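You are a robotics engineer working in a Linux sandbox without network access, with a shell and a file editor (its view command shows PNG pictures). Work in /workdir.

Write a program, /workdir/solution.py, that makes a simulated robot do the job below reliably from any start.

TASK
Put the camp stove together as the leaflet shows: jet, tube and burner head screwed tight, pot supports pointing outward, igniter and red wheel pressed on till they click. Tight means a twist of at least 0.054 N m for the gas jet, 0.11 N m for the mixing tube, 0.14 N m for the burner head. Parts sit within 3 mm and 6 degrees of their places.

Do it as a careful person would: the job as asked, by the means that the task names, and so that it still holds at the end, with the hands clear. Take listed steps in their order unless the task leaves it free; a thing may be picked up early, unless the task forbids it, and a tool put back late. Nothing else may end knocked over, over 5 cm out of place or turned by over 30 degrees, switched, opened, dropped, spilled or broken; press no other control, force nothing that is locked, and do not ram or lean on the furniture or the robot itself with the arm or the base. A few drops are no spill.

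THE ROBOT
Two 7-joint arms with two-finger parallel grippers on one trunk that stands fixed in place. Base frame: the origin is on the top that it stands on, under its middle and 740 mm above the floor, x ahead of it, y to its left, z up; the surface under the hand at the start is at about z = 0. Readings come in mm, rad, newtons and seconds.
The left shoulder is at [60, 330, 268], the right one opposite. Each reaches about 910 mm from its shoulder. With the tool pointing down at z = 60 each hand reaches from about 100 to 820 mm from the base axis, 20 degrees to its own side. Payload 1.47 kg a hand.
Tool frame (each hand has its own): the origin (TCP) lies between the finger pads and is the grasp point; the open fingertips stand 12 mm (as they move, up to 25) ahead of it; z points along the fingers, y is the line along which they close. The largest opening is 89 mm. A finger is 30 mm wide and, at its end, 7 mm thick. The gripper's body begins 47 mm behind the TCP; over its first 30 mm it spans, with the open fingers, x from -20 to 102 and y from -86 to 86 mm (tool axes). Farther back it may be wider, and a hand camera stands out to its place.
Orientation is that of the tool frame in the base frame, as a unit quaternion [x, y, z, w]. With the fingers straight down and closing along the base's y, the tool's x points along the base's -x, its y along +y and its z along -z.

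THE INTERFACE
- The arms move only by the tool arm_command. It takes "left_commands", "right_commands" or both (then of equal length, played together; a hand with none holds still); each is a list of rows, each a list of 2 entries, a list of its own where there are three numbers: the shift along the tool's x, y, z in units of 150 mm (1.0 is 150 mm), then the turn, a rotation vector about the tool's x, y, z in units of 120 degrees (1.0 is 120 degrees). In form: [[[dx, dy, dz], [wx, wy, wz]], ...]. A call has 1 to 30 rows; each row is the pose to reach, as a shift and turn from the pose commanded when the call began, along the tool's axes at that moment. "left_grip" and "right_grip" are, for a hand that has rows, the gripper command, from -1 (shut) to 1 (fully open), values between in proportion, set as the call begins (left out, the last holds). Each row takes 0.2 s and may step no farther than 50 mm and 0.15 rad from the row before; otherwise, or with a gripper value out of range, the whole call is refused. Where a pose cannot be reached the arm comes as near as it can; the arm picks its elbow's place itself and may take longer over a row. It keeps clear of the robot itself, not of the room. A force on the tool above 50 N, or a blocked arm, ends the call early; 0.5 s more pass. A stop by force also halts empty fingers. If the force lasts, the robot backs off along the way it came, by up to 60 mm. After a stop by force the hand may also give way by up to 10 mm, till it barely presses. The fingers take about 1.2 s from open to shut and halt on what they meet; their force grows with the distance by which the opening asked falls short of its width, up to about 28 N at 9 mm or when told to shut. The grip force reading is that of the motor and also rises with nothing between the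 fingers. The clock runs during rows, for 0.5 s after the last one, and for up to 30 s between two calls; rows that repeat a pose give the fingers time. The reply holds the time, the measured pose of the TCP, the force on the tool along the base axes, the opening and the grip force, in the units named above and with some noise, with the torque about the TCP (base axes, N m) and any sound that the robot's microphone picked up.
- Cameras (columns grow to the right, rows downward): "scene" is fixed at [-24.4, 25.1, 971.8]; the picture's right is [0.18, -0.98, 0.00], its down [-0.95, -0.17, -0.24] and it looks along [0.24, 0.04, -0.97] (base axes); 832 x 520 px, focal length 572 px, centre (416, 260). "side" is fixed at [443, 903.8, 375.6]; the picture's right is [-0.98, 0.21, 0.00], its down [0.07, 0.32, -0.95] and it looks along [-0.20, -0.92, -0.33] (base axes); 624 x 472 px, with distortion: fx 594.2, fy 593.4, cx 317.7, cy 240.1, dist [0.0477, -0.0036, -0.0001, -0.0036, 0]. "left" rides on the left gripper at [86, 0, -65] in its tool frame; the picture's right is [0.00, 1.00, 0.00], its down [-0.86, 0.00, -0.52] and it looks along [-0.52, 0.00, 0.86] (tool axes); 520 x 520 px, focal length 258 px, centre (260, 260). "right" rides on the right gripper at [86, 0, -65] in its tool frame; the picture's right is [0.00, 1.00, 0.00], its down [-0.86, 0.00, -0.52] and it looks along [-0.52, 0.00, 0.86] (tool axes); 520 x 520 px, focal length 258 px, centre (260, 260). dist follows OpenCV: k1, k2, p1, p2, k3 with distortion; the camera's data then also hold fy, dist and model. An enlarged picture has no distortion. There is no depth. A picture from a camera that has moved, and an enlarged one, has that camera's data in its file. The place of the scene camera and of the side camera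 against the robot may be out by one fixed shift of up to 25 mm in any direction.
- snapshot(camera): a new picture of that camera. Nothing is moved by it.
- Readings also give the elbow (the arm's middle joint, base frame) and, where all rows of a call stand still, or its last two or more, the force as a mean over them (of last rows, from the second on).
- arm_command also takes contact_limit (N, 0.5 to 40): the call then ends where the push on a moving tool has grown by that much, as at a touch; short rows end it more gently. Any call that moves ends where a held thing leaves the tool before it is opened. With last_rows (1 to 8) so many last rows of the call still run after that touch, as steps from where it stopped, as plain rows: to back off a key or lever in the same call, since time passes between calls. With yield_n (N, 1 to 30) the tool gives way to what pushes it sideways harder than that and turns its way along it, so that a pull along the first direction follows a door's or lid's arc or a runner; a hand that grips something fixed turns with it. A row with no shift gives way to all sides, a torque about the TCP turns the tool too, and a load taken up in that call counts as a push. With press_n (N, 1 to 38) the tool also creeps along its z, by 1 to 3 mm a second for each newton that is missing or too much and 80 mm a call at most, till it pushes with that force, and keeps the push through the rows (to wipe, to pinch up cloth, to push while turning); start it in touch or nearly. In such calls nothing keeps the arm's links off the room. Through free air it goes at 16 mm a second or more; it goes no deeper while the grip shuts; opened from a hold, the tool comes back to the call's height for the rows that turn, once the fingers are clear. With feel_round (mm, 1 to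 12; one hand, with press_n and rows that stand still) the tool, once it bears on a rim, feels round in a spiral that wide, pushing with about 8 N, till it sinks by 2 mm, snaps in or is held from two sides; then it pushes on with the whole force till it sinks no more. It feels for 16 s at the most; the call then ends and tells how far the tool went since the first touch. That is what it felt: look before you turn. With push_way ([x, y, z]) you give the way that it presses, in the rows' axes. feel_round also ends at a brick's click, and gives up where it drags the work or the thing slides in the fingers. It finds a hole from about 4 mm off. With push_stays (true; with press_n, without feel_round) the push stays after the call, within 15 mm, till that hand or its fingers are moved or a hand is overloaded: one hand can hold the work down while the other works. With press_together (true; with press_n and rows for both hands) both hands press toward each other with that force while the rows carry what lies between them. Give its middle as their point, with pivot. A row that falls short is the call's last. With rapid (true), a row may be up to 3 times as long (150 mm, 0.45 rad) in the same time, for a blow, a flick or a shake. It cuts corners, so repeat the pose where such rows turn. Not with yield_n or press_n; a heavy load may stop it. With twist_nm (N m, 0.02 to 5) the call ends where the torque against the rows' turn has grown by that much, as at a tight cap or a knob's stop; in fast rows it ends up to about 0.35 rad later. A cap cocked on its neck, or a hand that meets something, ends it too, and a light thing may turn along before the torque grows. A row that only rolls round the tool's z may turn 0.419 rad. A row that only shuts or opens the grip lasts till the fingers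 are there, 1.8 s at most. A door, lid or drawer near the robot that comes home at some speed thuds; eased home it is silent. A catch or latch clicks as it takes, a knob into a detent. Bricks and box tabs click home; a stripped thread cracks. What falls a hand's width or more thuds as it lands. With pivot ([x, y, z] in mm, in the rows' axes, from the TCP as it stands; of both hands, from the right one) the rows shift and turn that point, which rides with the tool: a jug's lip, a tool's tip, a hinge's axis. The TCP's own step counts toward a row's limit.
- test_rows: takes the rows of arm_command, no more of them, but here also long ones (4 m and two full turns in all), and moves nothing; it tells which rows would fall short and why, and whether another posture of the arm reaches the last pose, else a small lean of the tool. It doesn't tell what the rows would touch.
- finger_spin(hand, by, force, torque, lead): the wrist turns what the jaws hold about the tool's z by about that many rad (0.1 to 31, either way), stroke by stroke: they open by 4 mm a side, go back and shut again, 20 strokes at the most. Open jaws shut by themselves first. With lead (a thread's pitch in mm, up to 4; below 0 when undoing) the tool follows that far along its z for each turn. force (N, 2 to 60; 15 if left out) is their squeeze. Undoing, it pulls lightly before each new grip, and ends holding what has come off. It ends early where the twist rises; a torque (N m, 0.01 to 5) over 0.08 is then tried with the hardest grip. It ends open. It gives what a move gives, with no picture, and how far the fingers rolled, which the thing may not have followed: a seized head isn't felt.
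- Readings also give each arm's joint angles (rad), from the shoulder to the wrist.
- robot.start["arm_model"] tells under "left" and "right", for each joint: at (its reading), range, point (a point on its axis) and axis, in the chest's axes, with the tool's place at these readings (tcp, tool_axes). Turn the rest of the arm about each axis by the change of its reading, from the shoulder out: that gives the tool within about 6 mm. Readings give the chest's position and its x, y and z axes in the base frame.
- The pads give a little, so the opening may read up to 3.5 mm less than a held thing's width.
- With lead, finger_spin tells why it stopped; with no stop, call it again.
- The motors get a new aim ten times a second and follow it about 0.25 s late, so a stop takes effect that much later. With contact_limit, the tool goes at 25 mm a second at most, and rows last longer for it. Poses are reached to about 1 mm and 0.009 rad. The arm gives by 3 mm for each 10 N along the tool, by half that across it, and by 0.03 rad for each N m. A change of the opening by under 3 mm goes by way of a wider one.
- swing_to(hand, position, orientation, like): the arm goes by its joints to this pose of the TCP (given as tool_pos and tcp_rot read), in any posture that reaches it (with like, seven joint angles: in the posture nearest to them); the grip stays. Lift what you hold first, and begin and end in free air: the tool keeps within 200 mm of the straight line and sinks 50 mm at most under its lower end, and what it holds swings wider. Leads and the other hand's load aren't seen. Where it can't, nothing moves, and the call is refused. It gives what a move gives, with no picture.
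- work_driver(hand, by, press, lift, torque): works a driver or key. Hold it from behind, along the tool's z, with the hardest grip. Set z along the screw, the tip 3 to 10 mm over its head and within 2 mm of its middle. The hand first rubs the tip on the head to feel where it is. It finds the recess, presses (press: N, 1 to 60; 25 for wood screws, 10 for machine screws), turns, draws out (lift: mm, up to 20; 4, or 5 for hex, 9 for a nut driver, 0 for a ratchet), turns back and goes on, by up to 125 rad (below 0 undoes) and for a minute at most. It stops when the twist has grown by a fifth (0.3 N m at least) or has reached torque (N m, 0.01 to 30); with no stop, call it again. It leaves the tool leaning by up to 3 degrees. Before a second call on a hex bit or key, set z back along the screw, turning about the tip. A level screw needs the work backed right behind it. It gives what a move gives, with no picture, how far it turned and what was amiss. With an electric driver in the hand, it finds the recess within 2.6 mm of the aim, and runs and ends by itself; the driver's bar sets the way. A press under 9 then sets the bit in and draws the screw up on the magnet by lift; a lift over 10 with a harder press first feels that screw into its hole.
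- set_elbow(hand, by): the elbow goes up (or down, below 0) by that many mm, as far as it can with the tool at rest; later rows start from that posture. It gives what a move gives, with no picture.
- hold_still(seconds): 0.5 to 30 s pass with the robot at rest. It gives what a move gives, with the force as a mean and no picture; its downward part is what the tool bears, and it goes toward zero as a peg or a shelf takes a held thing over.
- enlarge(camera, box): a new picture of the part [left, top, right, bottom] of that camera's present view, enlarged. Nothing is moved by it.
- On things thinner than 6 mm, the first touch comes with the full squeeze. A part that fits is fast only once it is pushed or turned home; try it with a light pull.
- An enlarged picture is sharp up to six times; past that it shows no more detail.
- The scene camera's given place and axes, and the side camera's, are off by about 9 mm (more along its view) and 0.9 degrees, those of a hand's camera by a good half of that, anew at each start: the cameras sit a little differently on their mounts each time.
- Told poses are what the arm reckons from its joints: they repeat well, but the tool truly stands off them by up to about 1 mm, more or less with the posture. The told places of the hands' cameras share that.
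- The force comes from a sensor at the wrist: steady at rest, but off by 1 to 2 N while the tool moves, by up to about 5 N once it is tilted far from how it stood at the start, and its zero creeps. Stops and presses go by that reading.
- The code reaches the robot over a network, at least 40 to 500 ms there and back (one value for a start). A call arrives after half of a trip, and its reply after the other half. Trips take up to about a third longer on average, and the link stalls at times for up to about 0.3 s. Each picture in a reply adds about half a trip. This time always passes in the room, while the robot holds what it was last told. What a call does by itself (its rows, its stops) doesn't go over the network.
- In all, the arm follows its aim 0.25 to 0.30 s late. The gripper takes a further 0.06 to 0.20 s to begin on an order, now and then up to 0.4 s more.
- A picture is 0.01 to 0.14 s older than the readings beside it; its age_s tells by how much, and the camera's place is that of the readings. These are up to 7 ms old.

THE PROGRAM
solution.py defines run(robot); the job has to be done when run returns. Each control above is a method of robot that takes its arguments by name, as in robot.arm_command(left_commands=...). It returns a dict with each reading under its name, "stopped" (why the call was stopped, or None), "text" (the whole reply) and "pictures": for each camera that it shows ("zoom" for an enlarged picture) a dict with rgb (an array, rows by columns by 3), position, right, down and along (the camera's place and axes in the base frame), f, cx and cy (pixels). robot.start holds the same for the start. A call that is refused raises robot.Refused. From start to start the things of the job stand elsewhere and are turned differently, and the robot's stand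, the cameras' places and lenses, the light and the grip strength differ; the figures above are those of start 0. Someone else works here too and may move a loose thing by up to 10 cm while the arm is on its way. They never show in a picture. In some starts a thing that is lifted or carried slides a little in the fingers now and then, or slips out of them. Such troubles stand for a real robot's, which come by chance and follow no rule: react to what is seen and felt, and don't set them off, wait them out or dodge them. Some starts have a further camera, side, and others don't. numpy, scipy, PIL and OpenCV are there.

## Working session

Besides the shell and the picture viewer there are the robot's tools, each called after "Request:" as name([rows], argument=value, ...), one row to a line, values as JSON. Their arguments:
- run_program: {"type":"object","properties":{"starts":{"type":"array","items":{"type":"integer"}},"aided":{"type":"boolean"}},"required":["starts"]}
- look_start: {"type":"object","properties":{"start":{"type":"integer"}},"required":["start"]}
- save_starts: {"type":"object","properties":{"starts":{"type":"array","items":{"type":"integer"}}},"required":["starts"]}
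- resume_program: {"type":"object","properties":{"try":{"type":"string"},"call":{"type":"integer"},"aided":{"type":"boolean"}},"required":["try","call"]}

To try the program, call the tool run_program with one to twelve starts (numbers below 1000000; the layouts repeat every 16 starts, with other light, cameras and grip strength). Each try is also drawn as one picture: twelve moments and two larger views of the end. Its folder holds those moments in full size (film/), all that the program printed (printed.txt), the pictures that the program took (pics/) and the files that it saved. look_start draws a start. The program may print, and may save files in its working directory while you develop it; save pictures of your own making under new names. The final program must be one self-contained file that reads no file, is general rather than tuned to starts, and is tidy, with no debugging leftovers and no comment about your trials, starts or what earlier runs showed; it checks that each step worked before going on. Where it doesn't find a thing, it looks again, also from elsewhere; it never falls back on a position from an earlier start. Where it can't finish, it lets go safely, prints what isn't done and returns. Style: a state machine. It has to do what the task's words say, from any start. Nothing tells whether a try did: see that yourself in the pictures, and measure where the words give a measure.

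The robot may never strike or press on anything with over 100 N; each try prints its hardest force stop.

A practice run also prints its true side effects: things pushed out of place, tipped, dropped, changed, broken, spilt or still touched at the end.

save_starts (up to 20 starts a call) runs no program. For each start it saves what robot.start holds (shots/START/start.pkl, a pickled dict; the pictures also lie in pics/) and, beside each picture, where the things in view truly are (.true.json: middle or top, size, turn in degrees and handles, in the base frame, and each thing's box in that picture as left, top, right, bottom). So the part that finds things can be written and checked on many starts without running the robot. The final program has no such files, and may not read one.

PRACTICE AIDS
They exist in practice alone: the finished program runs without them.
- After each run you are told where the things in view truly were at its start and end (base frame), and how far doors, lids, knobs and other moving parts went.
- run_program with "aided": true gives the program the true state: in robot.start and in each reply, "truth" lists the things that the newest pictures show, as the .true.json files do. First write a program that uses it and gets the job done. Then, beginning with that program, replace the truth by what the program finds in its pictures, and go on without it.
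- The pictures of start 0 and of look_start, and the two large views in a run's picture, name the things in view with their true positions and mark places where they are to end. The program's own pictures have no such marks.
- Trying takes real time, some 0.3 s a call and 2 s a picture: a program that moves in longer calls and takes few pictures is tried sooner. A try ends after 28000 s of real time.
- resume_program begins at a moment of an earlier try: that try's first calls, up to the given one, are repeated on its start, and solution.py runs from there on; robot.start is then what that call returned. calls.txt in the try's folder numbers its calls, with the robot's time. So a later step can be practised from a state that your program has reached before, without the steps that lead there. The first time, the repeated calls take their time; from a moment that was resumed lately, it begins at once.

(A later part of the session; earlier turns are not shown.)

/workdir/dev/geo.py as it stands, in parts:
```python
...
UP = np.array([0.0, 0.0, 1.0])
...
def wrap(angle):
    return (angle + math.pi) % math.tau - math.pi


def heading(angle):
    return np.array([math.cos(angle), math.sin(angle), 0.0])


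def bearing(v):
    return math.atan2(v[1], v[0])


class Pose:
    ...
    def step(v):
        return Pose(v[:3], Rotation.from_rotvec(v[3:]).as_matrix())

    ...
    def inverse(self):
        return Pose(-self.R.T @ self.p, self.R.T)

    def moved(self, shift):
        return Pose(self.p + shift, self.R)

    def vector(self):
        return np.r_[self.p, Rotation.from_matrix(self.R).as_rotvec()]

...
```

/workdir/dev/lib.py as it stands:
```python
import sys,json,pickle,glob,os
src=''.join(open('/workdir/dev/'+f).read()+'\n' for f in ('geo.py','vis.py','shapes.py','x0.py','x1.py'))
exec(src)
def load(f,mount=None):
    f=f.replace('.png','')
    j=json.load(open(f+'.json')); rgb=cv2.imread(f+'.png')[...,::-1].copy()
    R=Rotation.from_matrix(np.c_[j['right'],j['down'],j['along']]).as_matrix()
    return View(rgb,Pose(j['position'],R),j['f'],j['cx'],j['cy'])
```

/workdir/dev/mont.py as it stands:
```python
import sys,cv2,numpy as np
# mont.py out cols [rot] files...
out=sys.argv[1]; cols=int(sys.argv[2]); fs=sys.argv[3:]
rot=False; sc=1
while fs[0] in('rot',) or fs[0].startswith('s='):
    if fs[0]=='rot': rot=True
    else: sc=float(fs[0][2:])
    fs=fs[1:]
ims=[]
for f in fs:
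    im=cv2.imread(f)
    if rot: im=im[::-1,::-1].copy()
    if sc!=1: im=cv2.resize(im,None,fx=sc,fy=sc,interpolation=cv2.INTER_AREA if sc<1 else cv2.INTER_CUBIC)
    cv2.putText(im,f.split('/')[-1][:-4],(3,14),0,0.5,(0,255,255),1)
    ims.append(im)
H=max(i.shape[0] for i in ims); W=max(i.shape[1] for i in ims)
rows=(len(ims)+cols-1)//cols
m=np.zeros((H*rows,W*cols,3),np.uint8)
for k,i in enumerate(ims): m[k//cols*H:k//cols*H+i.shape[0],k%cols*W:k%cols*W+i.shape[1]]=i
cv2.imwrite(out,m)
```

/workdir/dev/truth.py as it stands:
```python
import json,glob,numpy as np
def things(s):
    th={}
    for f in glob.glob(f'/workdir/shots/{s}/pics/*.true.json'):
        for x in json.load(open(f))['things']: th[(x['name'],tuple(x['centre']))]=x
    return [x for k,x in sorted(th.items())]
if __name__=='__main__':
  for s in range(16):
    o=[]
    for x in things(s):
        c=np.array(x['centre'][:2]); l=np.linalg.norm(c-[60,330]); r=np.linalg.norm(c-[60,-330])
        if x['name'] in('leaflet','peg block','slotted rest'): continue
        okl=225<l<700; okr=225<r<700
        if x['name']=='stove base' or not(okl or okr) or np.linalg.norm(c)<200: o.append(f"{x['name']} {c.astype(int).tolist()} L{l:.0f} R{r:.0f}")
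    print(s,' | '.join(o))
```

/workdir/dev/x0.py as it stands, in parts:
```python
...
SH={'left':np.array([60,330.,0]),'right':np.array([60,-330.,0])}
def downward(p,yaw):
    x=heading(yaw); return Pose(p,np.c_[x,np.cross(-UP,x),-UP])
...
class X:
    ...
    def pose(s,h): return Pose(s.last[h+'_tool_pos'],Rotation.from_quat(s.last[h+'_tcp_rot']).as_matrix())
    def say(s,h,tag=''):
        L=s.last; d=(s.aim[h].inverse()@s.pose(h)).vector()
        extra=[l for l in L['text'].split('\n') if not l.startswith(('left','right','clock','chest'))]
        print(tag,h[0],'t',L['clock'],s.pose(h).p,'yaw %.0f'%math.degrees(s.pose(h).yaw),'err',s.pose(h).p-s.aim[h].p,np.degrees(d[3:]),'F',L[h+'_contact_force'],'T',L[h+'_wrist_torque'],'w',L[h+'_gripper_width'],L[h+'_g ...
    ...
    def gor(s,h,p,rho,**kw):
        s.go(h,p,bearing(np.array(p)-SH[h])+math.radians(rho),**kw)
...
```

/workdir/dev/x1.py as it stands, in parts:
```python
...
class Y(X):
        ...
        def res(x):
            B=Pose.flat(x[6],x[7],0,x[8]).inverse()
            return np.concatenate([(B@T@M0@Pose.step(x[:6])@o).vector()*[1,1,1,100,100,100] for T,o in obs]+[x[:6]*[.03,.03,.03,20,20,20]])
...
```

Request:
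resume_program(try="runs/012_start12", call=139, aided=true)

```text
start 12: the program ran to its end; ended at 385 s after 2 calls; force stops 0; side effects: none; picture: runs/013_start12/film.png
truly, at the start (base frame, mm): stove base middle [266.0, 71.0, 17.0], turned 102.0 degrees; air collar middle [171.0, 294.0, 9.0], turned 93.0 degrees; wind guard middle [213.0, 224.0, 7.0], turned -171.0 degrees; pot support middle [317.0, -192.0, 56.0], turned -111.0 degrees; pot support middle [362.0, -209.0, 56.0], turned -111.0 degrees; pot support middle [407.0, -226.0, 56.0], turned -111.0 degrees; pot support middle [452.0, -243.0, 56.0], turned -111.0 degrees; gas jet middle [411.0, 67.0, 8.0], turned -59.0 degrees; mixing tube middle [491.0, 72.0, 29.0], turned 37.0 degrees; burner head middle [344.0, 259.0, 16.0], turned -88.0 degrees; igniter middle [132.0, -99.0, 31.0], turned 94.0 degrees; valve wheel middle [403.0, -99.0, 9.0], turned -47.0 degrees; slotted rest middle [385.0, -216.0, 14.0], turned -111.0 degrees; peg block middle [340.0, -88.0, 11.0], turned -90.0 degrees; leaflet middle [645.0, 98.0, 133.0], turned -84.0 degrees
truly, at the end (base frame, mm): stove base middle [267.0, 72.0, 17.0], turned 102.0 degrees; air collar middle [171.0, 294.0, 9.0], turned 93.0 degrees; wind guard middle [213.0, 224.0, 7.0], turned -171.0 degrees; pot support middle [317.0, -192.0, 56.0], turned -111.0 degrees; pot support middle [362.0, -209.0, 56.0], turned -111.0 degrees; pot support middle [407.0, -226.0, 56.0], turned -111.0 degrees; pot support middle [452.0, -243.0, 56.0], turned -111.0 degrees; gas jet middle [252.0, 68.0, 34.0], turned 133.0 degrees; mixing tube middle [252.0, 68.0, 44.0], turned -85.0 degrees; burner head middle [344.0,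 259.0, 16.0], turned -88.0 degrees; igniter middle [132.0, -99.0, 31.0], turned 94.0 degrees; valve wheel middle [403.0, -99.0, 9.0], turned -47.0 degrees; leaflet middle [645.0, 98.0, 133.0], turned -84.0 degrees; peg block middle [340.0, -88.0, 11.0], turned -90.0 degrees; slotted rest middle [385.0, -216.0, 14.0], turned -111.0 degrees
q r t 375.6 [ 259.9 -499.9  279.7] yaw -130 err [0. 0. 0.] [0. 0. 0.] F [-0.3, -0.1, -0.3] T [0.01, -0.04, 0.02] w 88.8 0.1 q [1.901, 0.838, -2.763, 2.517, 0.284, 1.429, 1.253] []
q l t 375.6 [260.  500.1 274.8] yaw 130 err [0. 0. 0.] [0. 0. 0.] F [0.1, -0.5, 0.8] T [0.08, 0.02, 0.02] w 39.3 0.0 q [-0.557, -0.771, -0.112, 2.541, -0.077, 1.367, 1.653] []
q r t 384.6 [382.  123.1 177. ] yaw 115 err [ 211.  -170.9   27. ] [ 0.12 -0.   65.01] F [-0.4, -0.3, -0.1] T [0.05, -0.08, 0.02] w 88.8 0.1 q [3.063, -1.063, -1.585, 1.684, -1.066, 1.503, -0.422] []
clock: 384.6
left_tool_pos: [260.5, 500.3, 275.1]
left_tcp_rot: [0.421, 0.907, 0.0, 0.001]
left_contact_force: [0.2, -0.5, 0.9]
left_wrist_torque: [0.09, 0.02, 0.01]
left_gripper_width: 39.3
left_gripper_force: 0.0
left_joint angles: [-0.557, -0.768, -0.11, 2.539, -0.077, 1.367, 1.653]
left_elbow: [-83.9, 247.0, 515.0]
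right_tool_pos: [382.0, 123.1, 177.0]
right_tcp_rot: [0.538, 0.843, -0.001, 0.0]
right_contact_force: [-0.4, -0.3, -0.1]
right_wrist_torque: [0.05, -0.08, 0.02]
right_gripper_width: 88.8
right_gripper_force: 0.1
right_joint angles: [3.063, -1.063, -1.585, 1.684, -1.066, 1.503, -0.422]
right_elbow: [320.0, -298.0, 409.9]
right hand out of reach, approached as far as the arm can: row 4 (row 4: joint 1 at its end (1 is at the shoulder); short by 25.0 mm and 0.105 rad)
right joints allow a turn about the tool's z of: [3.491, -2.618]
chest position: [-0.0, -0.1, 267.8]
chest axes: [[1.0, 0.0, 0.0], [0.0, 1.0, 0.0], [0.0, 0.0, 1.0]]
```

```bash
cd /workdir && cat > /tmp/a.py <<'E'
exec(open('/workdir/dev/lib.py').read())
st=pickle.load(open('/workdir/shots/12/start.pkl','rb'))
for h in SH:
    m=st['arm_model'][h]
    def fk(q):
        T=Pose(); pts=[]
        for a,at,p,ax in zip(q,m['at'],m['point'],m['axis']):
            pts.append((T(p),T.R@np.array(ax)))
            R=Rotation.from_rotvec(np.array(ax)*(a-at)).as_matrix(); T=T@Pose(np.array(p)-R@p,R)
        return pts,T@Pose(m['tcp'],np.array(m['tool_axes']).T)
    pts,T=fk(np.zeros(7))
    print(h); 
    for p,a in pts: print('  ',p,a)
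    print(T.p,T.R.T)
E
python3 /tmp/a.py
cat > /tmp/a.py <<'E'
import sys,numpy as np,math; sys.path.insert(0,'/workdir/dev')
from truth import things
for s in range(16):
    o=[]
    for x in things(s):
        c=np.array(x['centre'][:2])
        if x['name']=='stove base':
            a=math.radians(x['yaw']-90); c=c-15.3*np.array([math.cos(a),math.sin(a)])
        if x['name'] in('leaflet','peg block','pot support'): continue
        l=np.linalg.norm(c-[60,330]); r=np.linalg.norm(c-[60,-330])
        o.append(f"{x['name'].split()[-1][:4]} {l:.0f}/{r:.0f}")
    print(s,' '.join(o))
E
python3 /tmp/a.py
```

```text
left
   [ 60. 330.   0.] [ 0.  0. -1.]
   [ 60. 330.   0.] [-0.  1.  0.]
   [ 59.97 329.99 293.04] [-0. -0. -1.]
   [112.53 329.95 293.05] [ 0.  1. -0.]
   [ 35.03 330.01 635.57] [ 0. -0. -1.]
   [ 35.03 330.01 635.57] [ 0.  1. -0.]
   [-40.95 330.13 732.55] [ 0. -0. -1.]
[-41.06 330.21 882.35] [[-1.  0. -0.]
 [-0. -1.  0.]
 [-0.  0.  1.]]
right
   [  60. -330.    0.] [0. 0. 1.]
   [  60. -330.    0.] [0. 1. 0.]
   [  60.01 -330.04  293.02] [ 0. -0.  1.]
   [ 112.49 -330.03  293.01] [-0.  1.  0.]
   [  35.01 -330.08  635.5 ] [ 0. -0.  1.]
   [  35.01 -330.08  635.5 ] [0. 1. 0.]
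   [ -41.   -330.05  732.51] [ 0. -0.  1.]
[ -40.94 -330.    882.31] [[-1.  0.  0.]
 [-0. -1. -0.]
 [ 0. -0.  1.]]
0 coll 362/629 head 422/586 jet 140/729 igni 488/184 tube 196/732 rest 510/279 base 283/459 whee 203/627 guar 428/825
1 coll 105/684 head 380/570 jet 567/346 igni 442/489 tube 357/662 rest 618/253 base 310/409 whee 510/154 guar 328/750
2 coll 455/509 head 118/588 jet 406/255 igni 639/248 tube 329/593 rest 529/241 base 235/455 whee 370/484 guar 337/702
3 coll 273/750 head 214/565 jet 166/618 igni 217/466 tube 193/707 rest 501/185 base 368/435 whee 618/128 guar 160/507
4 coll 338/665 head 395/573 jet 128/533 igni 391/502 tube 142/535 rest 469/235 base 279/438 whee 614/404 guar 219/714
5 coll 359/799 head 437/556 jet 453/394 igni 182/636 tube 424/878 rest 513/304 base 299/522 whee 471/508 guar 192/749
6 coll 485/419 head 508/269 jet 664/172 igni 835/352 tube 680/455 rest 931/456 base 668/323 whee 786/544 guar 514/152
7 coll 436/670 head 259/401 jet 190/582 igni 651/309 tube 214/627 rest 512/298 base 293/489 whee 361/337 guar 216/768
8 coll 362/697 head 285/610 jet 427/335 igni 565/454 tube 116/568 rest 539/210 base 368/480 whee 618/376 guar 239/770
9 coll 266/668 head 365/382 jet 206/667 igni 304/398 tube 271/792 rest 493/293 base 245/516 whee 411/585 guar 185/752
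10 coll 329/791 head 175/567 jet 473/537 igni 310/569 tube 156/649 rest 482/250 base 346/361 whee 615/283 guar 332/629
11 coll 300/678 head 192/622 jet 133/619 igni 503/490 tube 155/748 rest 503/290 base 302/480 whee 693/362 guar 362/803
12 coll 117/634 head 293/654 jet 439/530 igni 435/242 tube 502/589 rest 635/344 base 324/441 whee 549/414 guar 186/575
13 coll 541/121 head 476/295 jet 726/287 igni 902/531 tube 420/424 rest 934/466 base 637/405 whee 976/669 guar 672/123
14 coll 449/562 head 431/437 jet 517/380 igni 640/415 tube 464/317 rest 535/202 base 305/650 whee 680/115 guar 171/489
15 coll 431/305 head 356/674 jet 532/517 igni 240/522 tube 398/600 rest 609/248 base 366/456 whee 694/466 guar 177/642
```

```bash
cd /workdir && cat >> dev/x1.py <<'E'
    def like(s,h,P):
        d=P.p-SH[h]; az=bearing(d); out=heading(az); pitch=math.atan2(P.R[:,2]@out,P.R[2,2])%math.tau
        wx=d@out-247*math.sin(pitch)+76*math.cos(pitch); wz=d[2]-268-247*math.cos(pitch)-76*math.sin(pitch)
        c=(wx*wx+wz*wz-297.7**2-351.2**2)/(2*297.7*351.2); bend=math.acos(np.clip(c,-1,1))
        a=math.atan2(wx,wz)-math.atan2(351.2*math.sin(bend),297.7+351.2*math.cos(bend))
        j2=a-.1773; j4=bend+.3998; sg=-1 if h=='left' else 1
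        return [sg*az,j2,0,j4,0,pitch-j2-j4,-sg*wrap(P.yaw-az)]
    def swing(s,h,P):
        q=s.like(h,P)
        s.last=s.r.swing_to(hand=h,position=P.p.tolist(),orientation=Rotation.from_matrix(P.R).as_quat().tolist(),like=q); s.aim[h]=P
        print('like',np.array(q)); s.say(h,'swing q'); s.aim[h]=s.pose(h)
    def test(s,h,path):
        rows=[]
        for P in path:
            v=(s.aim[h].inverse()@P).vector(); rows.append([(v[:3]/150).tolist(),(v[3:]/math.radians(120)).tolist()])
        return s.r.test_rows(**{h+'_commands':rows})['text']
E
cat > /tmp/run.py <<'E'
def run(robot):
    x=Y(robot)
    def P(h,p,rho,lean=0): return downward(p,bearing(np.array(p)-SH[h])+math.radians(rho))
    def park(h,az=40,r=260): sg=1 if h=='left' else -1; x.swing(h,P(h,SH[h]+heading(sg*math.radians(az))*r+UP*280,sg*90))
    park('left'); park('right')
    h='right'; rng=np.random.default_rng(0)
    for p,rho in (([250,70,150],-120),([250,70,150],120),([132,-99,150],0),([171,294,150],150),([450,-240,200],-100),([230,-150,150],100),([60,-100,200],60),([260,-500,280],-90),([250,70,150],0),([300,-300,150],0),([100,150,150],0)):
        x.gor(h,p,rho); print('     like',np.array(x.like(h,x.pose(h))))
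    x.gor(h,[250,100,200],160)
    for az in (0,40,80):
        park('left',az)
        for a in (-100,-60,-20):
            for d in (100,120,150):
                c=SH['left']+heading(math.radians(a))*d; res=[]
                for rho in (165,90,0):
                    for lean in (0,15):
                        if rho==90 and lean: continue
                        G=P(h,c+UP*25,rho); sgn=1 if rho==0 else -1
                        G=G@Pose.step([0,0,0,0,sgn*math.radians(lean),0])
                        path=[P(h,[250,100,200],r) for r in np.linspace(160,rho,4)]+[G@Pose((0,0,-100)),G]
                        t=x.test(h,path); res.append('ok' if 'every row' in t else 'X')
                        if az==40 and a==-20 and d==100: print(t)
                print(az,a,d,'R%.0f'%np.linalg.norm(c-SH[h]),res)
E
cat dev/geo.py dev/vis.py dev/shapes.py dev/x0.py dev/x1.py /tmp/run.py > solution.py
```

```text
(no output)
```

Request:
run_program(starts=[12], aided=true)

```text
start 12: the program crashed; ended at 133 s after 111 calls; force stops 0; side effects: none; picture: runs/014_start12/film.png
truly, at the start (base frame, mm): stove base middle [266.0, 71.0, 17.0], turned 102.0 degrees; air collar middle [171.0, 294.0, 9.0], turned 93.0 degrees; wind guard middle [213.0, 224.0, 7.0], turned -171.0 degrees; pot support middle [317.0, -192.0, 56.0], turned -111.0 degrees; pot support middle [362.0, -209.0, 56.0], turned -111.0 degrees; pot support middle [407.0, -226.0, 56.0], turned -111.0 degrees; pot support middle [452.0, -243.0, 56.0], turned -111.0 degrees; gas jet middle [411.0, 67.0, 8.0], turned -59.0 degrees; mixing tube middle [491.0, 72.0, 29.0], turned 37.0 degrees; burner head middle [344.0, 259.0, 16.0], turned -88.0 degrees; igniter middle [132.0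, -99.0, 31.0], turned 94.0 degrees; valve wheel middle [403.0, -99.0, 9.0], turned -47.0 degrees; slotted rest middle [385.0, -216.0, 14.0], turned -111.0 degrees; peg block middle [340.0, -88.0, 11.0], turned -90.0 degrees; leaflet middle [645.0, 98.0, 133.0], turned -84.0 degrees
truly, at the end (base frame, mm): stove base middle [266.0, 71.0, 17.0], turned 102.0 degrees; air collar middle [171.0, 294.0, 9.0], turned 93.0 degrees; wind guard middle [213.0, 224.0, 7.0], turned -171.0 degrees; pot support middle [317.0, -192.0, 56.0], turned -111.0 degrees; pot support middle [362.0, -209.0, 56.0], turned -111.0 degrees; pot support middle [407.0, -226.0, 56.0], turned -111.0 degrees; pot support middle [452.0, -243.0, 56.0], turned -111.0 degrees; gas jet middle [411.0, 67.0, 8.0], turned -59.0 degrees; mixing tube middle [491.0, 72.0, 29.0], turned 37.0 degrees; burner head middle [344.0, 259.0, 16.0], turned -88.0 degrees; igniter middle [132.0, -99.0, 31.0], turned 94.0 degrees; valve wheel middle [403.0, -99.0, 9.0], turned -47.0 degrees; peg block middle [340.0, -88.0, 11.0], turned -90.0 degrees; slotted rest middle [385.0, -216.0, 14.0], turned -111.0 degrees
] T [0.03, 0.08, -0.01] w 88.8 0.0 q [-0.703, -0.773, 0.005, 2.532, 0.002, 1.382, 1.569] []
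40 -100 100 R562 ['X', 'X', 'X', 'X', 'X']
40 -100 120 R542 ['X', 'X', 'X', 'X', 'X']
40 -100 150 R513 ['X', 'X', 'X', 'X', 'X']
40 -60 100 R576 ['X', 'X', 'X', 'X', 'X']
40 -60 120 R559 ['X', 'X', 'X', 'X', 'X']
40 -60 150 R535 ['X', 'X', 'X', 'X', 'X']
right hand would fall short: row 1, 2, 3, 4, 5, 6 (row 1: the arm would meet the robot's body; short by 120.0 mm and 2.548 rad; no clear posture reaches the last pose from here)
right hand would fall short: row 1, 2, 3, 4, 5, 6 (row 1: the arm would meet the robot's body; short by 120.0 mm and 2.548 rad; no clear posture reaches the last pose from here)
right hand would fall short: row 1, 2, 3, 4, 5, 6 (row 1: the arm would meet the robot's body; short by 120.0 mm and 2.548 rad; no clear posture reaches the last pose from here)
right hand would fall short: row 1, 2, 3, 5, 6 (row 1: the arm would meet the robot's body; short by 120.0 mm and 2.548 rad; no clear posture reaches the last pose from here)
right hand would fall short: row 1, 2, 3, 5, 6 (row 1: the arm would meet the robot's body; short by 120.0 mm and 2.548 rad; no clear posture reaches the last pose from here)
40 -20 100 R633 ['X', 'X', 'X', 'X', 'X']
40 -20 120 R629 ['X', 'X', 'X', 'X', 'X']
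40 -20 150 R625 ['X', 'X', 'X', 'X', 'X']
Traceback (most recent call last):
  File "solution.py", line 535, in run
    park('left',az)
    ~~~~^^^^^^^^^^^
  File "solution.py", line 528, in park
    def park(h,az=40,r=260): sg=1 if h=='left' else -1; x.swing(h,P(h,SH[h]+heading(sg*math.radians(az))*r+UP*280,sg*90))
                                                        ~~~~~~~^^^^^^^^^^^^^^^^^^^^^^^^^^^^^^^^^^^^^^^^^^^^^^^^^^^^^^^^^^
  File "solution.py", line 518, in swing
    s.last=s.r.swing_to(hand=h,position=P.p.tolist(),orientation=Rotation.from_matrix(P.R).as_quat().tolist(),like=q); s.aim[h]=P
           ~~~~~~~~~~~~^^^^^^^^^^^^^^^^^^^^^^^^^^^^^^^^^^^^^^^^^^^^^^^^^^^^^^^^^^^^^^^^^^^^^^^^^^^^^^^^^^^^^^^^^^^^^^
Refused: it found no way there; nothing moved
```

```bash
cd /workdir && cat $(ls -d runs/* | tail -1)/printed.txt | sed 's/ F \[.* q \[/ q [/' | cut -c1-400
```

```text
like [-0.7  -0.77  0.    2.53  0.    1.38  1.57]
swing q l t 5.6 [258.9 497.1 279.8] yaw 130 err [-0.27 -0.02 -0.2 ] [ 0.1   0.21 -0.1 ] q [-0.712, -0.771, 0.012, 2.529, 0.005, 1.386, 1.566] []
like [-0.7  -0.77  0.    2.53  0.    1.38  1.57]
swing q r t 11.2 [ 259.3 -497.2  279.9] yaw -130 err [ 0.13 -0.08 -0.1 ] [ 0.2  -0.16 -0.05] q [-0.7, -0.775, 0.0, 2.532, 0.002, 1.381, 1.569] []
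q r t 17.7 [250.7  69.5 149.5] yaw -56 err [ 0.7 -0.5 -0.5] [-0.26 -0.25  0.13] q [0.072, 0.028, 1.056, 2.265, -0.023, 0.866, 2.11] []
     like [1.13 0.01 0.   2.26 0.   0.87 2.09]
q r t 26.4 [250.7  69.9 149.9] yaw -175 err [ 0.7 -0.1 -0.1] [ 0.11  0.12 -0.22] q [-0.147, 0.049, 1.279, 2.262, -0.061, 0.867, -2.053] []
     like [ 1.13  0.01  0.    2.26  0.    0.87 -2.1 ]
q r t 31.5 [131.5 -99.  150.5] yaw 72 err [-0.5  0.   0.5] [ 0.16 -0.02  0.25] q [0.304, -1.178, 0.897, 2.831, 0.827, 1.382, -0.716] []
     like [ 1.27 -0.76  0.    2.9   0.    1.    0.01]
q r t 35.9 [168.9 176.4 149.6] yaw -176 err [  -2.1 -117.6   -0.4] [-0.16  0.06 46.36] q [-0.803, -0.48, 2.04, 1.95, 0.506, 1.023, -2.197] []
     like [ 1.36  0.24  0.    1.97  0.    0.93 -1.84]
q r t 45.4 [ 449.3 -241.   200.4] yaw -87 err [-0.7 -1.   0.4] [-0.25  0.07  0.24] q [-1.361, -1.061, 1.215, 2.25, 0.96, 1.504, 0.979] []
     like [ 0.22 -0.2   0.    2.33  0.    1.01  1.75]
q r t 53.8 [ 229.6 -150.   151. ] yaw 147 err [-0.4  0.   1. ] [ 0.    0.   -0.01] q [0.094, -0.934, 0.712, 2.848, 0.609, 1.166, -2.257] []
     like [ 0.82 -0.74  0.    2.89  0.    0.99 -1.74]
q r t 56.1 [ 59.6 -99.7 201.3] yaw 150 err [-0.4  0.3  1.3] [0.25 0.05 0.38] q [0.515, -1.302, 0.773, 2.738, 0.738, 1.6, -1.819] []
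     like [ 1.57 -0.88  0.    2.81  0.    1.22 -1.04]
q r t 65.8 [ 258.8 -500.1  281.3] yaw -131 err [-1.2 -0.1  1.3] [-0.1  -0.05  0.25] q [-1.792, -1.096, 0.67, 2.473, 0.586, 1.646, 0.885] []
     like [-0.71 -0.76  0.    2.52  0.    1.39  1.57]
q r t 72.3 [250.   70.1 150.7] yaw 65 err [0.  0.1 0.7] [-0.01 -0.41  0.07] q [-0.576, -0.864, 1.477, 2.185, 0.922, 1.255, -0.672] []
     like [1.13 0.02 0.   2.26 0.   0.88 0.  ]
q r t 75.9 [ 298.9 -300.3  150.9] yaw 7 err [-1.1 -0.3  0.9] [-0.21 -0.24  0.02] q [-0.759, -1.1, 0.843, 2.843, 0.756, 1.309, -0.651] []
     like [ 0.12 -0.77  0.    2.9   0.    1.01 -0.  ]
q r t 80.5 [143.9 126.9 150.6] yaw 79 err [ 43.9 -23.1   0.6] [-0.18 -0.32  5.95] q [-0.394, -0.848, 1.543, 2.108, 0.908, 1.246, -0.642] []
     like [1.39 0.08 0.   2.18 0.   0.89 0.01]
q r t 81.8 [144.  126.9 150.6] yaw 80 err [-106.    26.9  -49.4] [  0.44   0.52 146.3 ] q [-0.398, -0.841, 1.545, 2.11, 0.911, 1.246, -0.654] []
like [-0.   -0.77  0.    2.53  0.    1.38  1.57]
swing q l t 83.9 [319.5 329.5 279.8] yaw 90 err [-0.5 -0.5 -0.2] [ 0.16 -0.   -0.16] q [-0.017, -0.771, 0.014, 2.529, 0.009, 1.386, 1.564] []
0 -100 100 R562 ['X', 'X', 'X', 'X', 'X']
0 -100 120 R542 ['X', 'X', 'X', 'X', 'X']
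0 -100 150 R513 ['X', 'ok', 'X', 'X', 'X']
0 -60 100 R576 ['X', 'X', 'X', 'X', 'X']
0 -60 120 R559 ['X', 'X', 'X', 'X', 'X']
0 -60 150 R535 ['X', 'ok', 'X', 'X', 'ok']
0 -20 100 R633 ['X', 'X', 'X', 'X', 'X']
0 -20 120 R629 ['X', 'X', 'X', 'X', 'X']
0 -20 150 R625 ['X', 'X', 'X', 'X', 'X']
like [-0.7  -0.77  0.    2.53  0.    1.38  1.57]
swing q l t 109.2 [259.2 497.  279.7] yaw 130 err [ 0.03 -0.12 -0.3 ] [0.05 0.1  0.05] q [-0.703, -0.773, 0.005, 2.532, 0.002, 1.382, 1.569] []
40 -100 100 R562 ['X', 'X', 'X', 'X', 'X']
40 -100 120 R542 ['X', 'X', 'X', 'X', 'X']
40 -100 150 R513 ['X', 'X', 'X', 'X', 'X']
40 -60 100 R576 ['X', 'X', 'X', 'X', 'X']
40 -60 120 R559 ['X', 'X', 'X', 'X', 'X']
40 -60 150 R535 ['X', 'X', 'X', 'X', 'X']
right hand would fall short: row 1, 2, 3, 4, 5, 6 (row 1: the arm would meet the robot's body; short by 120.0 mm and 2.548 rad; no clear posture reaches the last pose from here)
right hand would fall short: row 1, 2, 3, 4, 5, 6 (row 1: the arm would meet the robot's body; short by 120.0 mm and 2.548 rad; no clear posture reaches the last pose from here)
right hand would fall short: row 1, 2, 3, 4, 5, 6 (row 1: the arm would meet the robot's body; short by 120.0 mm and 2.548 rad; no clear posture reaches the last pose from here)
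right hand would fall short: row 1, 2, 3, 5, 6 (row 1: the arm would meet the robot's body; short by 120.0 mm and 2.548 rad; no clear posture reaches the last pose from here)
right hand would fall short: row 1, 2, 3, 5, 6 (row 1: the arm would meet the robot's body; short by 120.0 mm and 2.548 rad; no clear posture reaches the last pose from here)
40 -20 100 R633 ['X', 'X', 'X', 'X', 'X']
40 -20 120 R629 ['X', 'X', 'X', 'X', 'X']
40 -20 150 R625 ['X', 'X', 'X', 'X', 'X']
Traceback (most recent call last):
  File "solution.py", line 535, in run
    park('left',az)
    ~~~~^^^^^^^^^^^
  File "solution.py", line 528, in park
    def park(h,az=40,r=260): sg=1 if h=='left' else -1; x.swing(h,P(h,SH[h]+heading(sg*math.radians(az))*r+UP*280,sg*90))
                                                        ~~~~~~~^^^^^^^^^^^^^^^^^^^^^^^^^^^^^^^^^^^^^^^^^^^^^^^^^^^^^^^^^^
  File "solution.py", line 518, in swing
    s.last=s.r.swing_to(hand=h,position=P.p.tolist(),orientation=Rotation.from_matrix(P.R).as_quat().tolist(),like=q); s.aim[h]=P
           ~~~~~~~~~~~~^^^^^^^^^^^^^^^^^^^^^^^^^^^^^^^^^^^^^^^^^^^^^^^^^^^^^^^^^^^^^^^^^^^^^^^^^^^^^^^^^^^^^^^^^^^^^^
Refused: it found no way there; nothing moved
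```

```bash
cd /workdir && cat > /tmp/run.py <<'E'
def run(robot):
    x=Y(robot); x.say=lambda *a,**k:None
    def P(h,p,rho,lean=0): return downward(p,bearing(np.array(p)-SH[h])+math.radians(rho))
    def swing(h,G):
        try: x.last=robot.swing_to(hand=h,position=G.p.tolist(),orientation=Rotation.from_matrix(G.R).as_quat().tolist(),like=x.like(h,G)); x.aim[h]=x.pose(h); return True
        except robot.Refused as e: return False
    def park(h,az=45,r=300): sg=1 if h=='left' else -1; return swing(h,P(h,SH[h]+heading(sg*math.radians(az))*r+UP*450,sg*90))
    park('left'); park('right')
    for h,o,sg in (('right','left',1),('left','right',-1)):
      for az in (10,45,90):
        park(h); print(o,'parked',az,park(o,az))
        for a in (-100,-60,-20):
            line=[]
            for d in (105,125,150,200):
                c=SH[o]+heading(sg*math.radians(a))*d; res=''
                for rho,lean in ((165,0),(165,15),(165,28),(0,0),(0,15),(0,28)):
                    G=P(h,c+UP*30,sg*rho); sgn=1 if rho==0 else -1
                    G=G@Pose.step([0,0,0,0,sgn*math.radians(lean),0])
                    if not swing(h,G.moved(UP*170)): res+='s'; continue
                    q=np.array(x.last[h+'_joint angles'])-x.like(h,G.moved(UP*170))
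                    t=x.test(h,[G.moved(UP*80),G]); res+=('o' if 'every row' in t else 'x')+('*' if abs(q).max()>.4 else '')
                line.append('%d:%-10s'%(d,res))
            print('  ',a,*line)
      park(h)
E
cat dev/geo.py dev/vis.py dev/shapes.py dev/x0.py dev/x1.py /tmp/run.py > solution.py
```

```text
(no output)
```

Request:
run_program(starts=[12], aided=true)

```text
start 12: the program ran to its end; ended at 506 s after 534 calls; force stops 0; side effects: none; picture: runs/015_start12/film.png
truly, at the start (base frame, mm): stove base middle [266.0, 71.0, 17.0], turned 102.0 degrees; air collar middle [171.0, 294.0, 9.0], turned 93.0 degrees; wind guard middle [213.0, 224.0, 7.0], turned -171.0 degrees; pot support middle [317.0, -192.0, 56.0], turned -111.0 degrees; pot support middle [362.0, -209.0, 56.0], turned -111.0 degrees; pot support middle [407.0, -226.0, 56.0], turned -111.0 degrees; pot support middle [452.0, -243.0, 56.0], turned -111.0 degrees; gas jet middle [411.0, 67.0, 8.0], turned -59.0 degrees; mixing tube middle [491.0, 72.0, 29.0], turned 37.0 degrees; burner head middle [344.0, 259.0, 16.0], turned -88.0 degrees; igniter middle [132.0, -99.0, 31.0], turned 94.0 degrees; valve wheel middle [403.0, -99.0, 9.0], turned -47.0 degrees; slotted rest middle [385.0, -216.0, 14.0], turned -111.0 degrees; peg block middle [340.0, -88.0, 11.0], turned -90.0 degrees; leaflet middle [645.0, 98.0, 133.0], turned -84.0 degrees
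truly, at the end (base frame, mm): stove base middle [266.0, 71.0, 17.0], turned 102.0 degrees; air collar middle [171.0, 294.0, 9.0], turned 93.0 degrees; wind guard middle [213.0, 224.0, 7.0], turned -171.0 degrees; pot support middle [317.0, -192.0, 56.0], turned -111.0 degrees; pot support middle [362.0, -209.0, 56.0], turned -111.0 degrees; pot support middle [407.0, -226.0, 56.0], turned -111.0 degrees; pot support middle [452.0, -243.0, 56.0], turned -111.0 degrees; gas jet middle [411.0, 67.0, 8.0], turned -59.0 degrees; mixing tube middle [491.0, 72.0, 29.0], turned 37.0 degrees; burner head middle [344.0, 259.0, 16.0], turned -88.0 degrees; igniter middle [132.0, -99.0, 31.0], turned 94.0 degrees; valve wheel middle [403.0, -99.0, 9.0], turned -47.0 degrees
left parked 10 True
   -100 105:ssssss     125:ssssss     150:ssssss     200:sxxsso    
   -60 105:ssssss     125:ssssss     150:ssssss     200:sooooo    
   -20 105:ssssss     125:ssssss     150:ssssss     200:oooooo    
left parked 45 True
   -100 105:ssssss     125:ssssss     150:ssosss     200:oxxoso    
   -60 105:ssssss     125:ssssss     150:ssssss     200:ooosso    
   -20 105:ssssss     125:ssssss     150:ssssss     200:ssssss    
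left parked 90 True
   -100 105:ssosss     125:soosss     150:soosss     200:oxxooo    
   -60 105:ssssss     125:ssssss     150:ssosss     200:ooosoo    
   -20 105:ssssss     125:ssssss     150:ssssss     200:ssssso    
right parked 10 True
   -100 105:ssssss     125:ssssss     150:ssssss     200:sxxsso    
   -60 105:ssssss     125:ssssss     150:ssssss     200:sooooo    
   -20 105:ssssss     125:ssssss     150:ssssss     200:oooooo    
right parked 45 True
   -100 105:ssssss     125:ssssss     150:ssosss     200:oxxoso    
   -60 105:ssssss     125:ssssss     150:ssssss     200:ooosoo    
   -20 105:ssssss     125:ssssss     150:ssssss     200:osssss    
right parked 90 True
   -100 105:ssosss     125:soosss     150:soosss     200:oxxooo    
   -60 105:ssssss     125:ssssss     150:ssosss     200:ooosoo    
   -20 105:ssssss     125:ssssss     150:ssssss     200:ssssso
```

```bash
cd /workdir && cat $(ls -d runs/* | tail -1)/printed.txt | cut -c1-400
```

```text
left parked 10 True
   -100 105:ssssss     125:ssssss     150:ssssss     200:sxxsso    
   -60 105:ssssss     125:ssssss     150:ssssss     200:sooooo    
   -20 105:ssssss     125:ssssss     150:ssssss     200:oooooo    
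left parked 45 True
   -100 105:ssssss     125:ssssss     150:ssosss     200:oxxoso    
   -60 105:ssssss     125:ssssss     150:ssssss     200:ooosso    
   -20 105:ssssss     125:ssssss     150:ssssss     200:ssssss    
left parked 90 True
   -100 105:ssosss     125:soosss     150:soosss     200:oxxooo    
   -60 105:ssssss     125:ssssss     150:ssosss     200:ooosoo    
   -20 105:ssssss     125:ssssss     150:ssssss     200:ssssso    
right parked 10 True
   -100 105:ssssss     125:ssssss     150:ssssss     200:sxxsso    
   -60 105:ssssss     125:ssssss     150:ssssss     200:sooooo    
   -20 105:ssssss     125:ssssss     150:ssssss     200:oooooo    
right parked 45 True
   -100 105:ssssss     125:ssssss     150:ssosss     200:oxxoso    
   -60 105:ssssss     125:ssssss     150:ssssss     200:ooosoo    
   -20 105:ssssss     125:ssssss     150:ssssss     200:osssss    
right parked 90 True
   -100 105:ssosss     125:soosss     150:soosss     200:oxxooo    
   -60 105:ssssss     125:ssssss     150:ssosss     200:ooosoo    
   -20 105:ssssss     125:ssssss     150:ssssss     200:ssssso    
```

```bash
cd /workdir && for d in runs/0{09,10,11,12,13,14,15}*; do echo $d $(stat -c %y $d/solution.py | cut -c12-19) $(stat -c %y $d/printed.txt | cut -c12-19) $(stat -c %y $d/film.png | cut -c12-19); done; stat -c %y solution.py; grep -h "test\|short\|reach" runs/00[67]*/printed.txt | cut -c1-330 | head -50
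```

```text
runs/009_start12 10:14:59 10:22:23 00:00:00
runs/010_start12 10:32:19 10:42:41 00:00:00
runs/011_start12 11:53:33 11:58:30 00:00:00
runs/012_start12 12:01:26 12:16:30 00:00:00
runs/013_start12 12:19:19 12:35:37 00:00:00
runs/014_start12 12:39:05 12:52:07 00:00:00
runs/015_start12 12:54:09 13:09:56 00:00:00
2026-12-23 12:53:08.520079778 +0000
[187. 388.  28.] -90 {'stopped': None, 'text': "left hand would fall short: row 2 (row 2: the arm would meet the robot's body; short by 92.0 mm and 0.0 rad; no clear posture reaches the last pose from here; it does with the tool turned by [-0.262, 0.0, 0.0] rad about the base axes)", 'left hand would fall short': "row 2 (row 2: 
[187. 388.  28.] 0 {'stopped': None, 'text': 'left hand would fall short: row 2 (row 2: joint 2, 4 at its end (1 is at the shoulder); short by 70.0 mm and 0.0 rad; another posture of the arm reaches the last pose)', 'left hand would fall short': 'row 2 (row 2: joint 2, 4 at its end (1 is at the shoulder); short by 70.0 mm and 0.
[187. 388.  28.] 90 {'stopped': None, 'text': 'left hand would fall short: row 1, 2 (row 1: joint 2, 7 at its end (1 is at the shoulder); short by 39.0 mm and 0.89 rad; no clear posture reaches the last pose from here; it does with the tool turned by [0.0, 0.262, 0.0] rad about the base axes)', 'left hand would fall short': 'row
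[187. 388.  28.] 180 {'stopped': None, 'text': "left hand would fall short: row 1, 2 (row 1: the arm would meet the robot's body; short by 41.0 mm and 0.419 rad; no clear posture reaches the last pose from here; it does with the tool turned by [-0.262, 0.0, 0.0] rad about the base axes)", 'left hand would fall short': "row 1, 2 
[300. 388.  28.] 0 {'stopped': None, 'text': 'every row is in reach', 'every row is in reach': ''}
[187. 388.  28.] 57 {'stopped': None, 'text': 'right hand would fall short: row 2, 3 (row 2: the arm is stretched; short by 13.0 mm and 0.0 rad; no clear posture reaches the last pose from here; it does with the tool turned by [0.262, 0.052, 0.0] rad about the base axes)', 'right hand would fall short': 'row 2, 3 (row 2: the arm
[187. 388.  28.] -86 {'stopped': None, 'text': "left hand would fall short: row 1 (row 1: the arm would meet the robot's body; short by 97.0 mm and 0.0 rad; no clear posture reaches the last pose from here; it does with the tool turned by [-0.192, 0.175, 0.0] rad about the base axes)", 'left hand would fall short': "row 1 (row 1
left hand out of reach, approached as far as the arm can: row 1 (row 1: the arm would meet the robot's body; short by 24.0 mm and 0.0 rad)
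```

```bash
cd /workdir && cp shots/6/pics/000_scene.png /tmp/s6.png; cp shots/13/pics/000_scene.png /tmp/s13.png; ls shots/6/pics shots/13/pics; python3 dev/mont.py /tmp/m.jpg 2 s=0.9 /tmp/s6.png /tmp/s13.png; python3 - <<'E'
import sys,numpy as np,math,pickle; sys.path.insert(0,'/workdir/dev')
from truth import things
for s in range(16):
    st=pickle.load(open(f'/workdir/shots/{s}/start.pkl','rb'))
    for x in things(s):
        if x['name']=='leaflet':
            a=math.radians(x['yaw']+90); n=np.array([math.cos(a),math.sin(a)]); c=np.array(x['centre'][:2])
            d=c@n+96
            print(s,c,x['yaw']+90,'back edge from L %.0f R %.0f'%(d-n@[60,330],d-n@[60,-330]),st['left_tool_pos'],st['right_tool_pos'])
E
```

```text
shots/13/pics:
000_left.json
000_left.png
000_left.true.json
000_right.json
000_right.png
000_right.true.json
000_scene.json
000_scene.png
000_scene.true.json
000_side.json
000_side.png
000_side.true.json

shots/6/pics:
000_left.json
000_left.png
000_left.true.json
000_right.json
000_right.png
000_right.true.json
000_scene.json
000_scene.png
000_scene.true.json
000_side.json
000_side.png
000_side.true.json
0 [603. 104.] 5.0 back edge from L 617 R 675 [434.4, 160.7, 260.9] [440.1, -142.8, 296.0]
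1 [572. -41.] 11.0 back edge from L 528 R 654 [385.4, 68.2, 327.1] [427.2, -284.6, 275.0]
2 [570.  56.] -3.0 back edge from L 620 R 585 [399.0, 235.6, 293.4] [451.7, -97.4, 255.3]
3 [549.  96.] 3.0 back edge from L 572 R 607 [441.2, 138.1, 276.9] [427.8, -176.9, 261.4]
4 [591. 137.] 0.0 back edge from L 627 R 627 [408.7, 217.2, 280.9] [379.3, -96.6, 311.9]
5 [631. 255.] 6.0 back edge from L 656 R 725 [405.9, 222.0, 316.4] [432.2, -166.2, 260.7]
6 [630. -34.] 43.0 back edge from L 265 R 715 [462.5, -13.1, 323.5] [407.1, -494.7, 295.5]
7 [635. 171.] -7.0 back edge from L 686 R 606 [550.1, 307.1, 255.1] [371.2, -125.5, 305.0]
8 [599. 131.] 2.0 back edge from L 628 R 651 [430.4, 170.8, 283.8] [372.1, -120.4, 308.4]
9 [623.  77.] -11.0 back edge from L 697 R 571 [425.7, 181.6, 301.9] [380.7, -95.2, 344.1]
10 [614.  -1.] -7.0 back edge from L 686 R 606 [371.4, 122.6, 348.9] [430.4, -168.6, 240.3]
11 [604. -20.] 5.0 back edge from L 607 R 665 [406.6, 220.7, 329.5] [382.4, -86.3, 319.1]
12 [645.  98.] 6.0 back edge from L 654 R 723 [367.4, 134.8, 344.5] [426.5, -180.0, 279.3]
13 [609. -14.] 34.0 back edge from L 359 R 728 [462.4, -20.6, 317.1] [333.8, -441.4, 349.4]
14 [ 625. -101.] -7.0 back edge from L 709 R 629 [400.9, 231.1, 302.2] [443.2, -134.1, 293.9]
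15 [597.  89.] 2.0 back edge from L 624 R 647 [355.7, 165.1, 345.6] [400.1, -232.2, 337.6]
```

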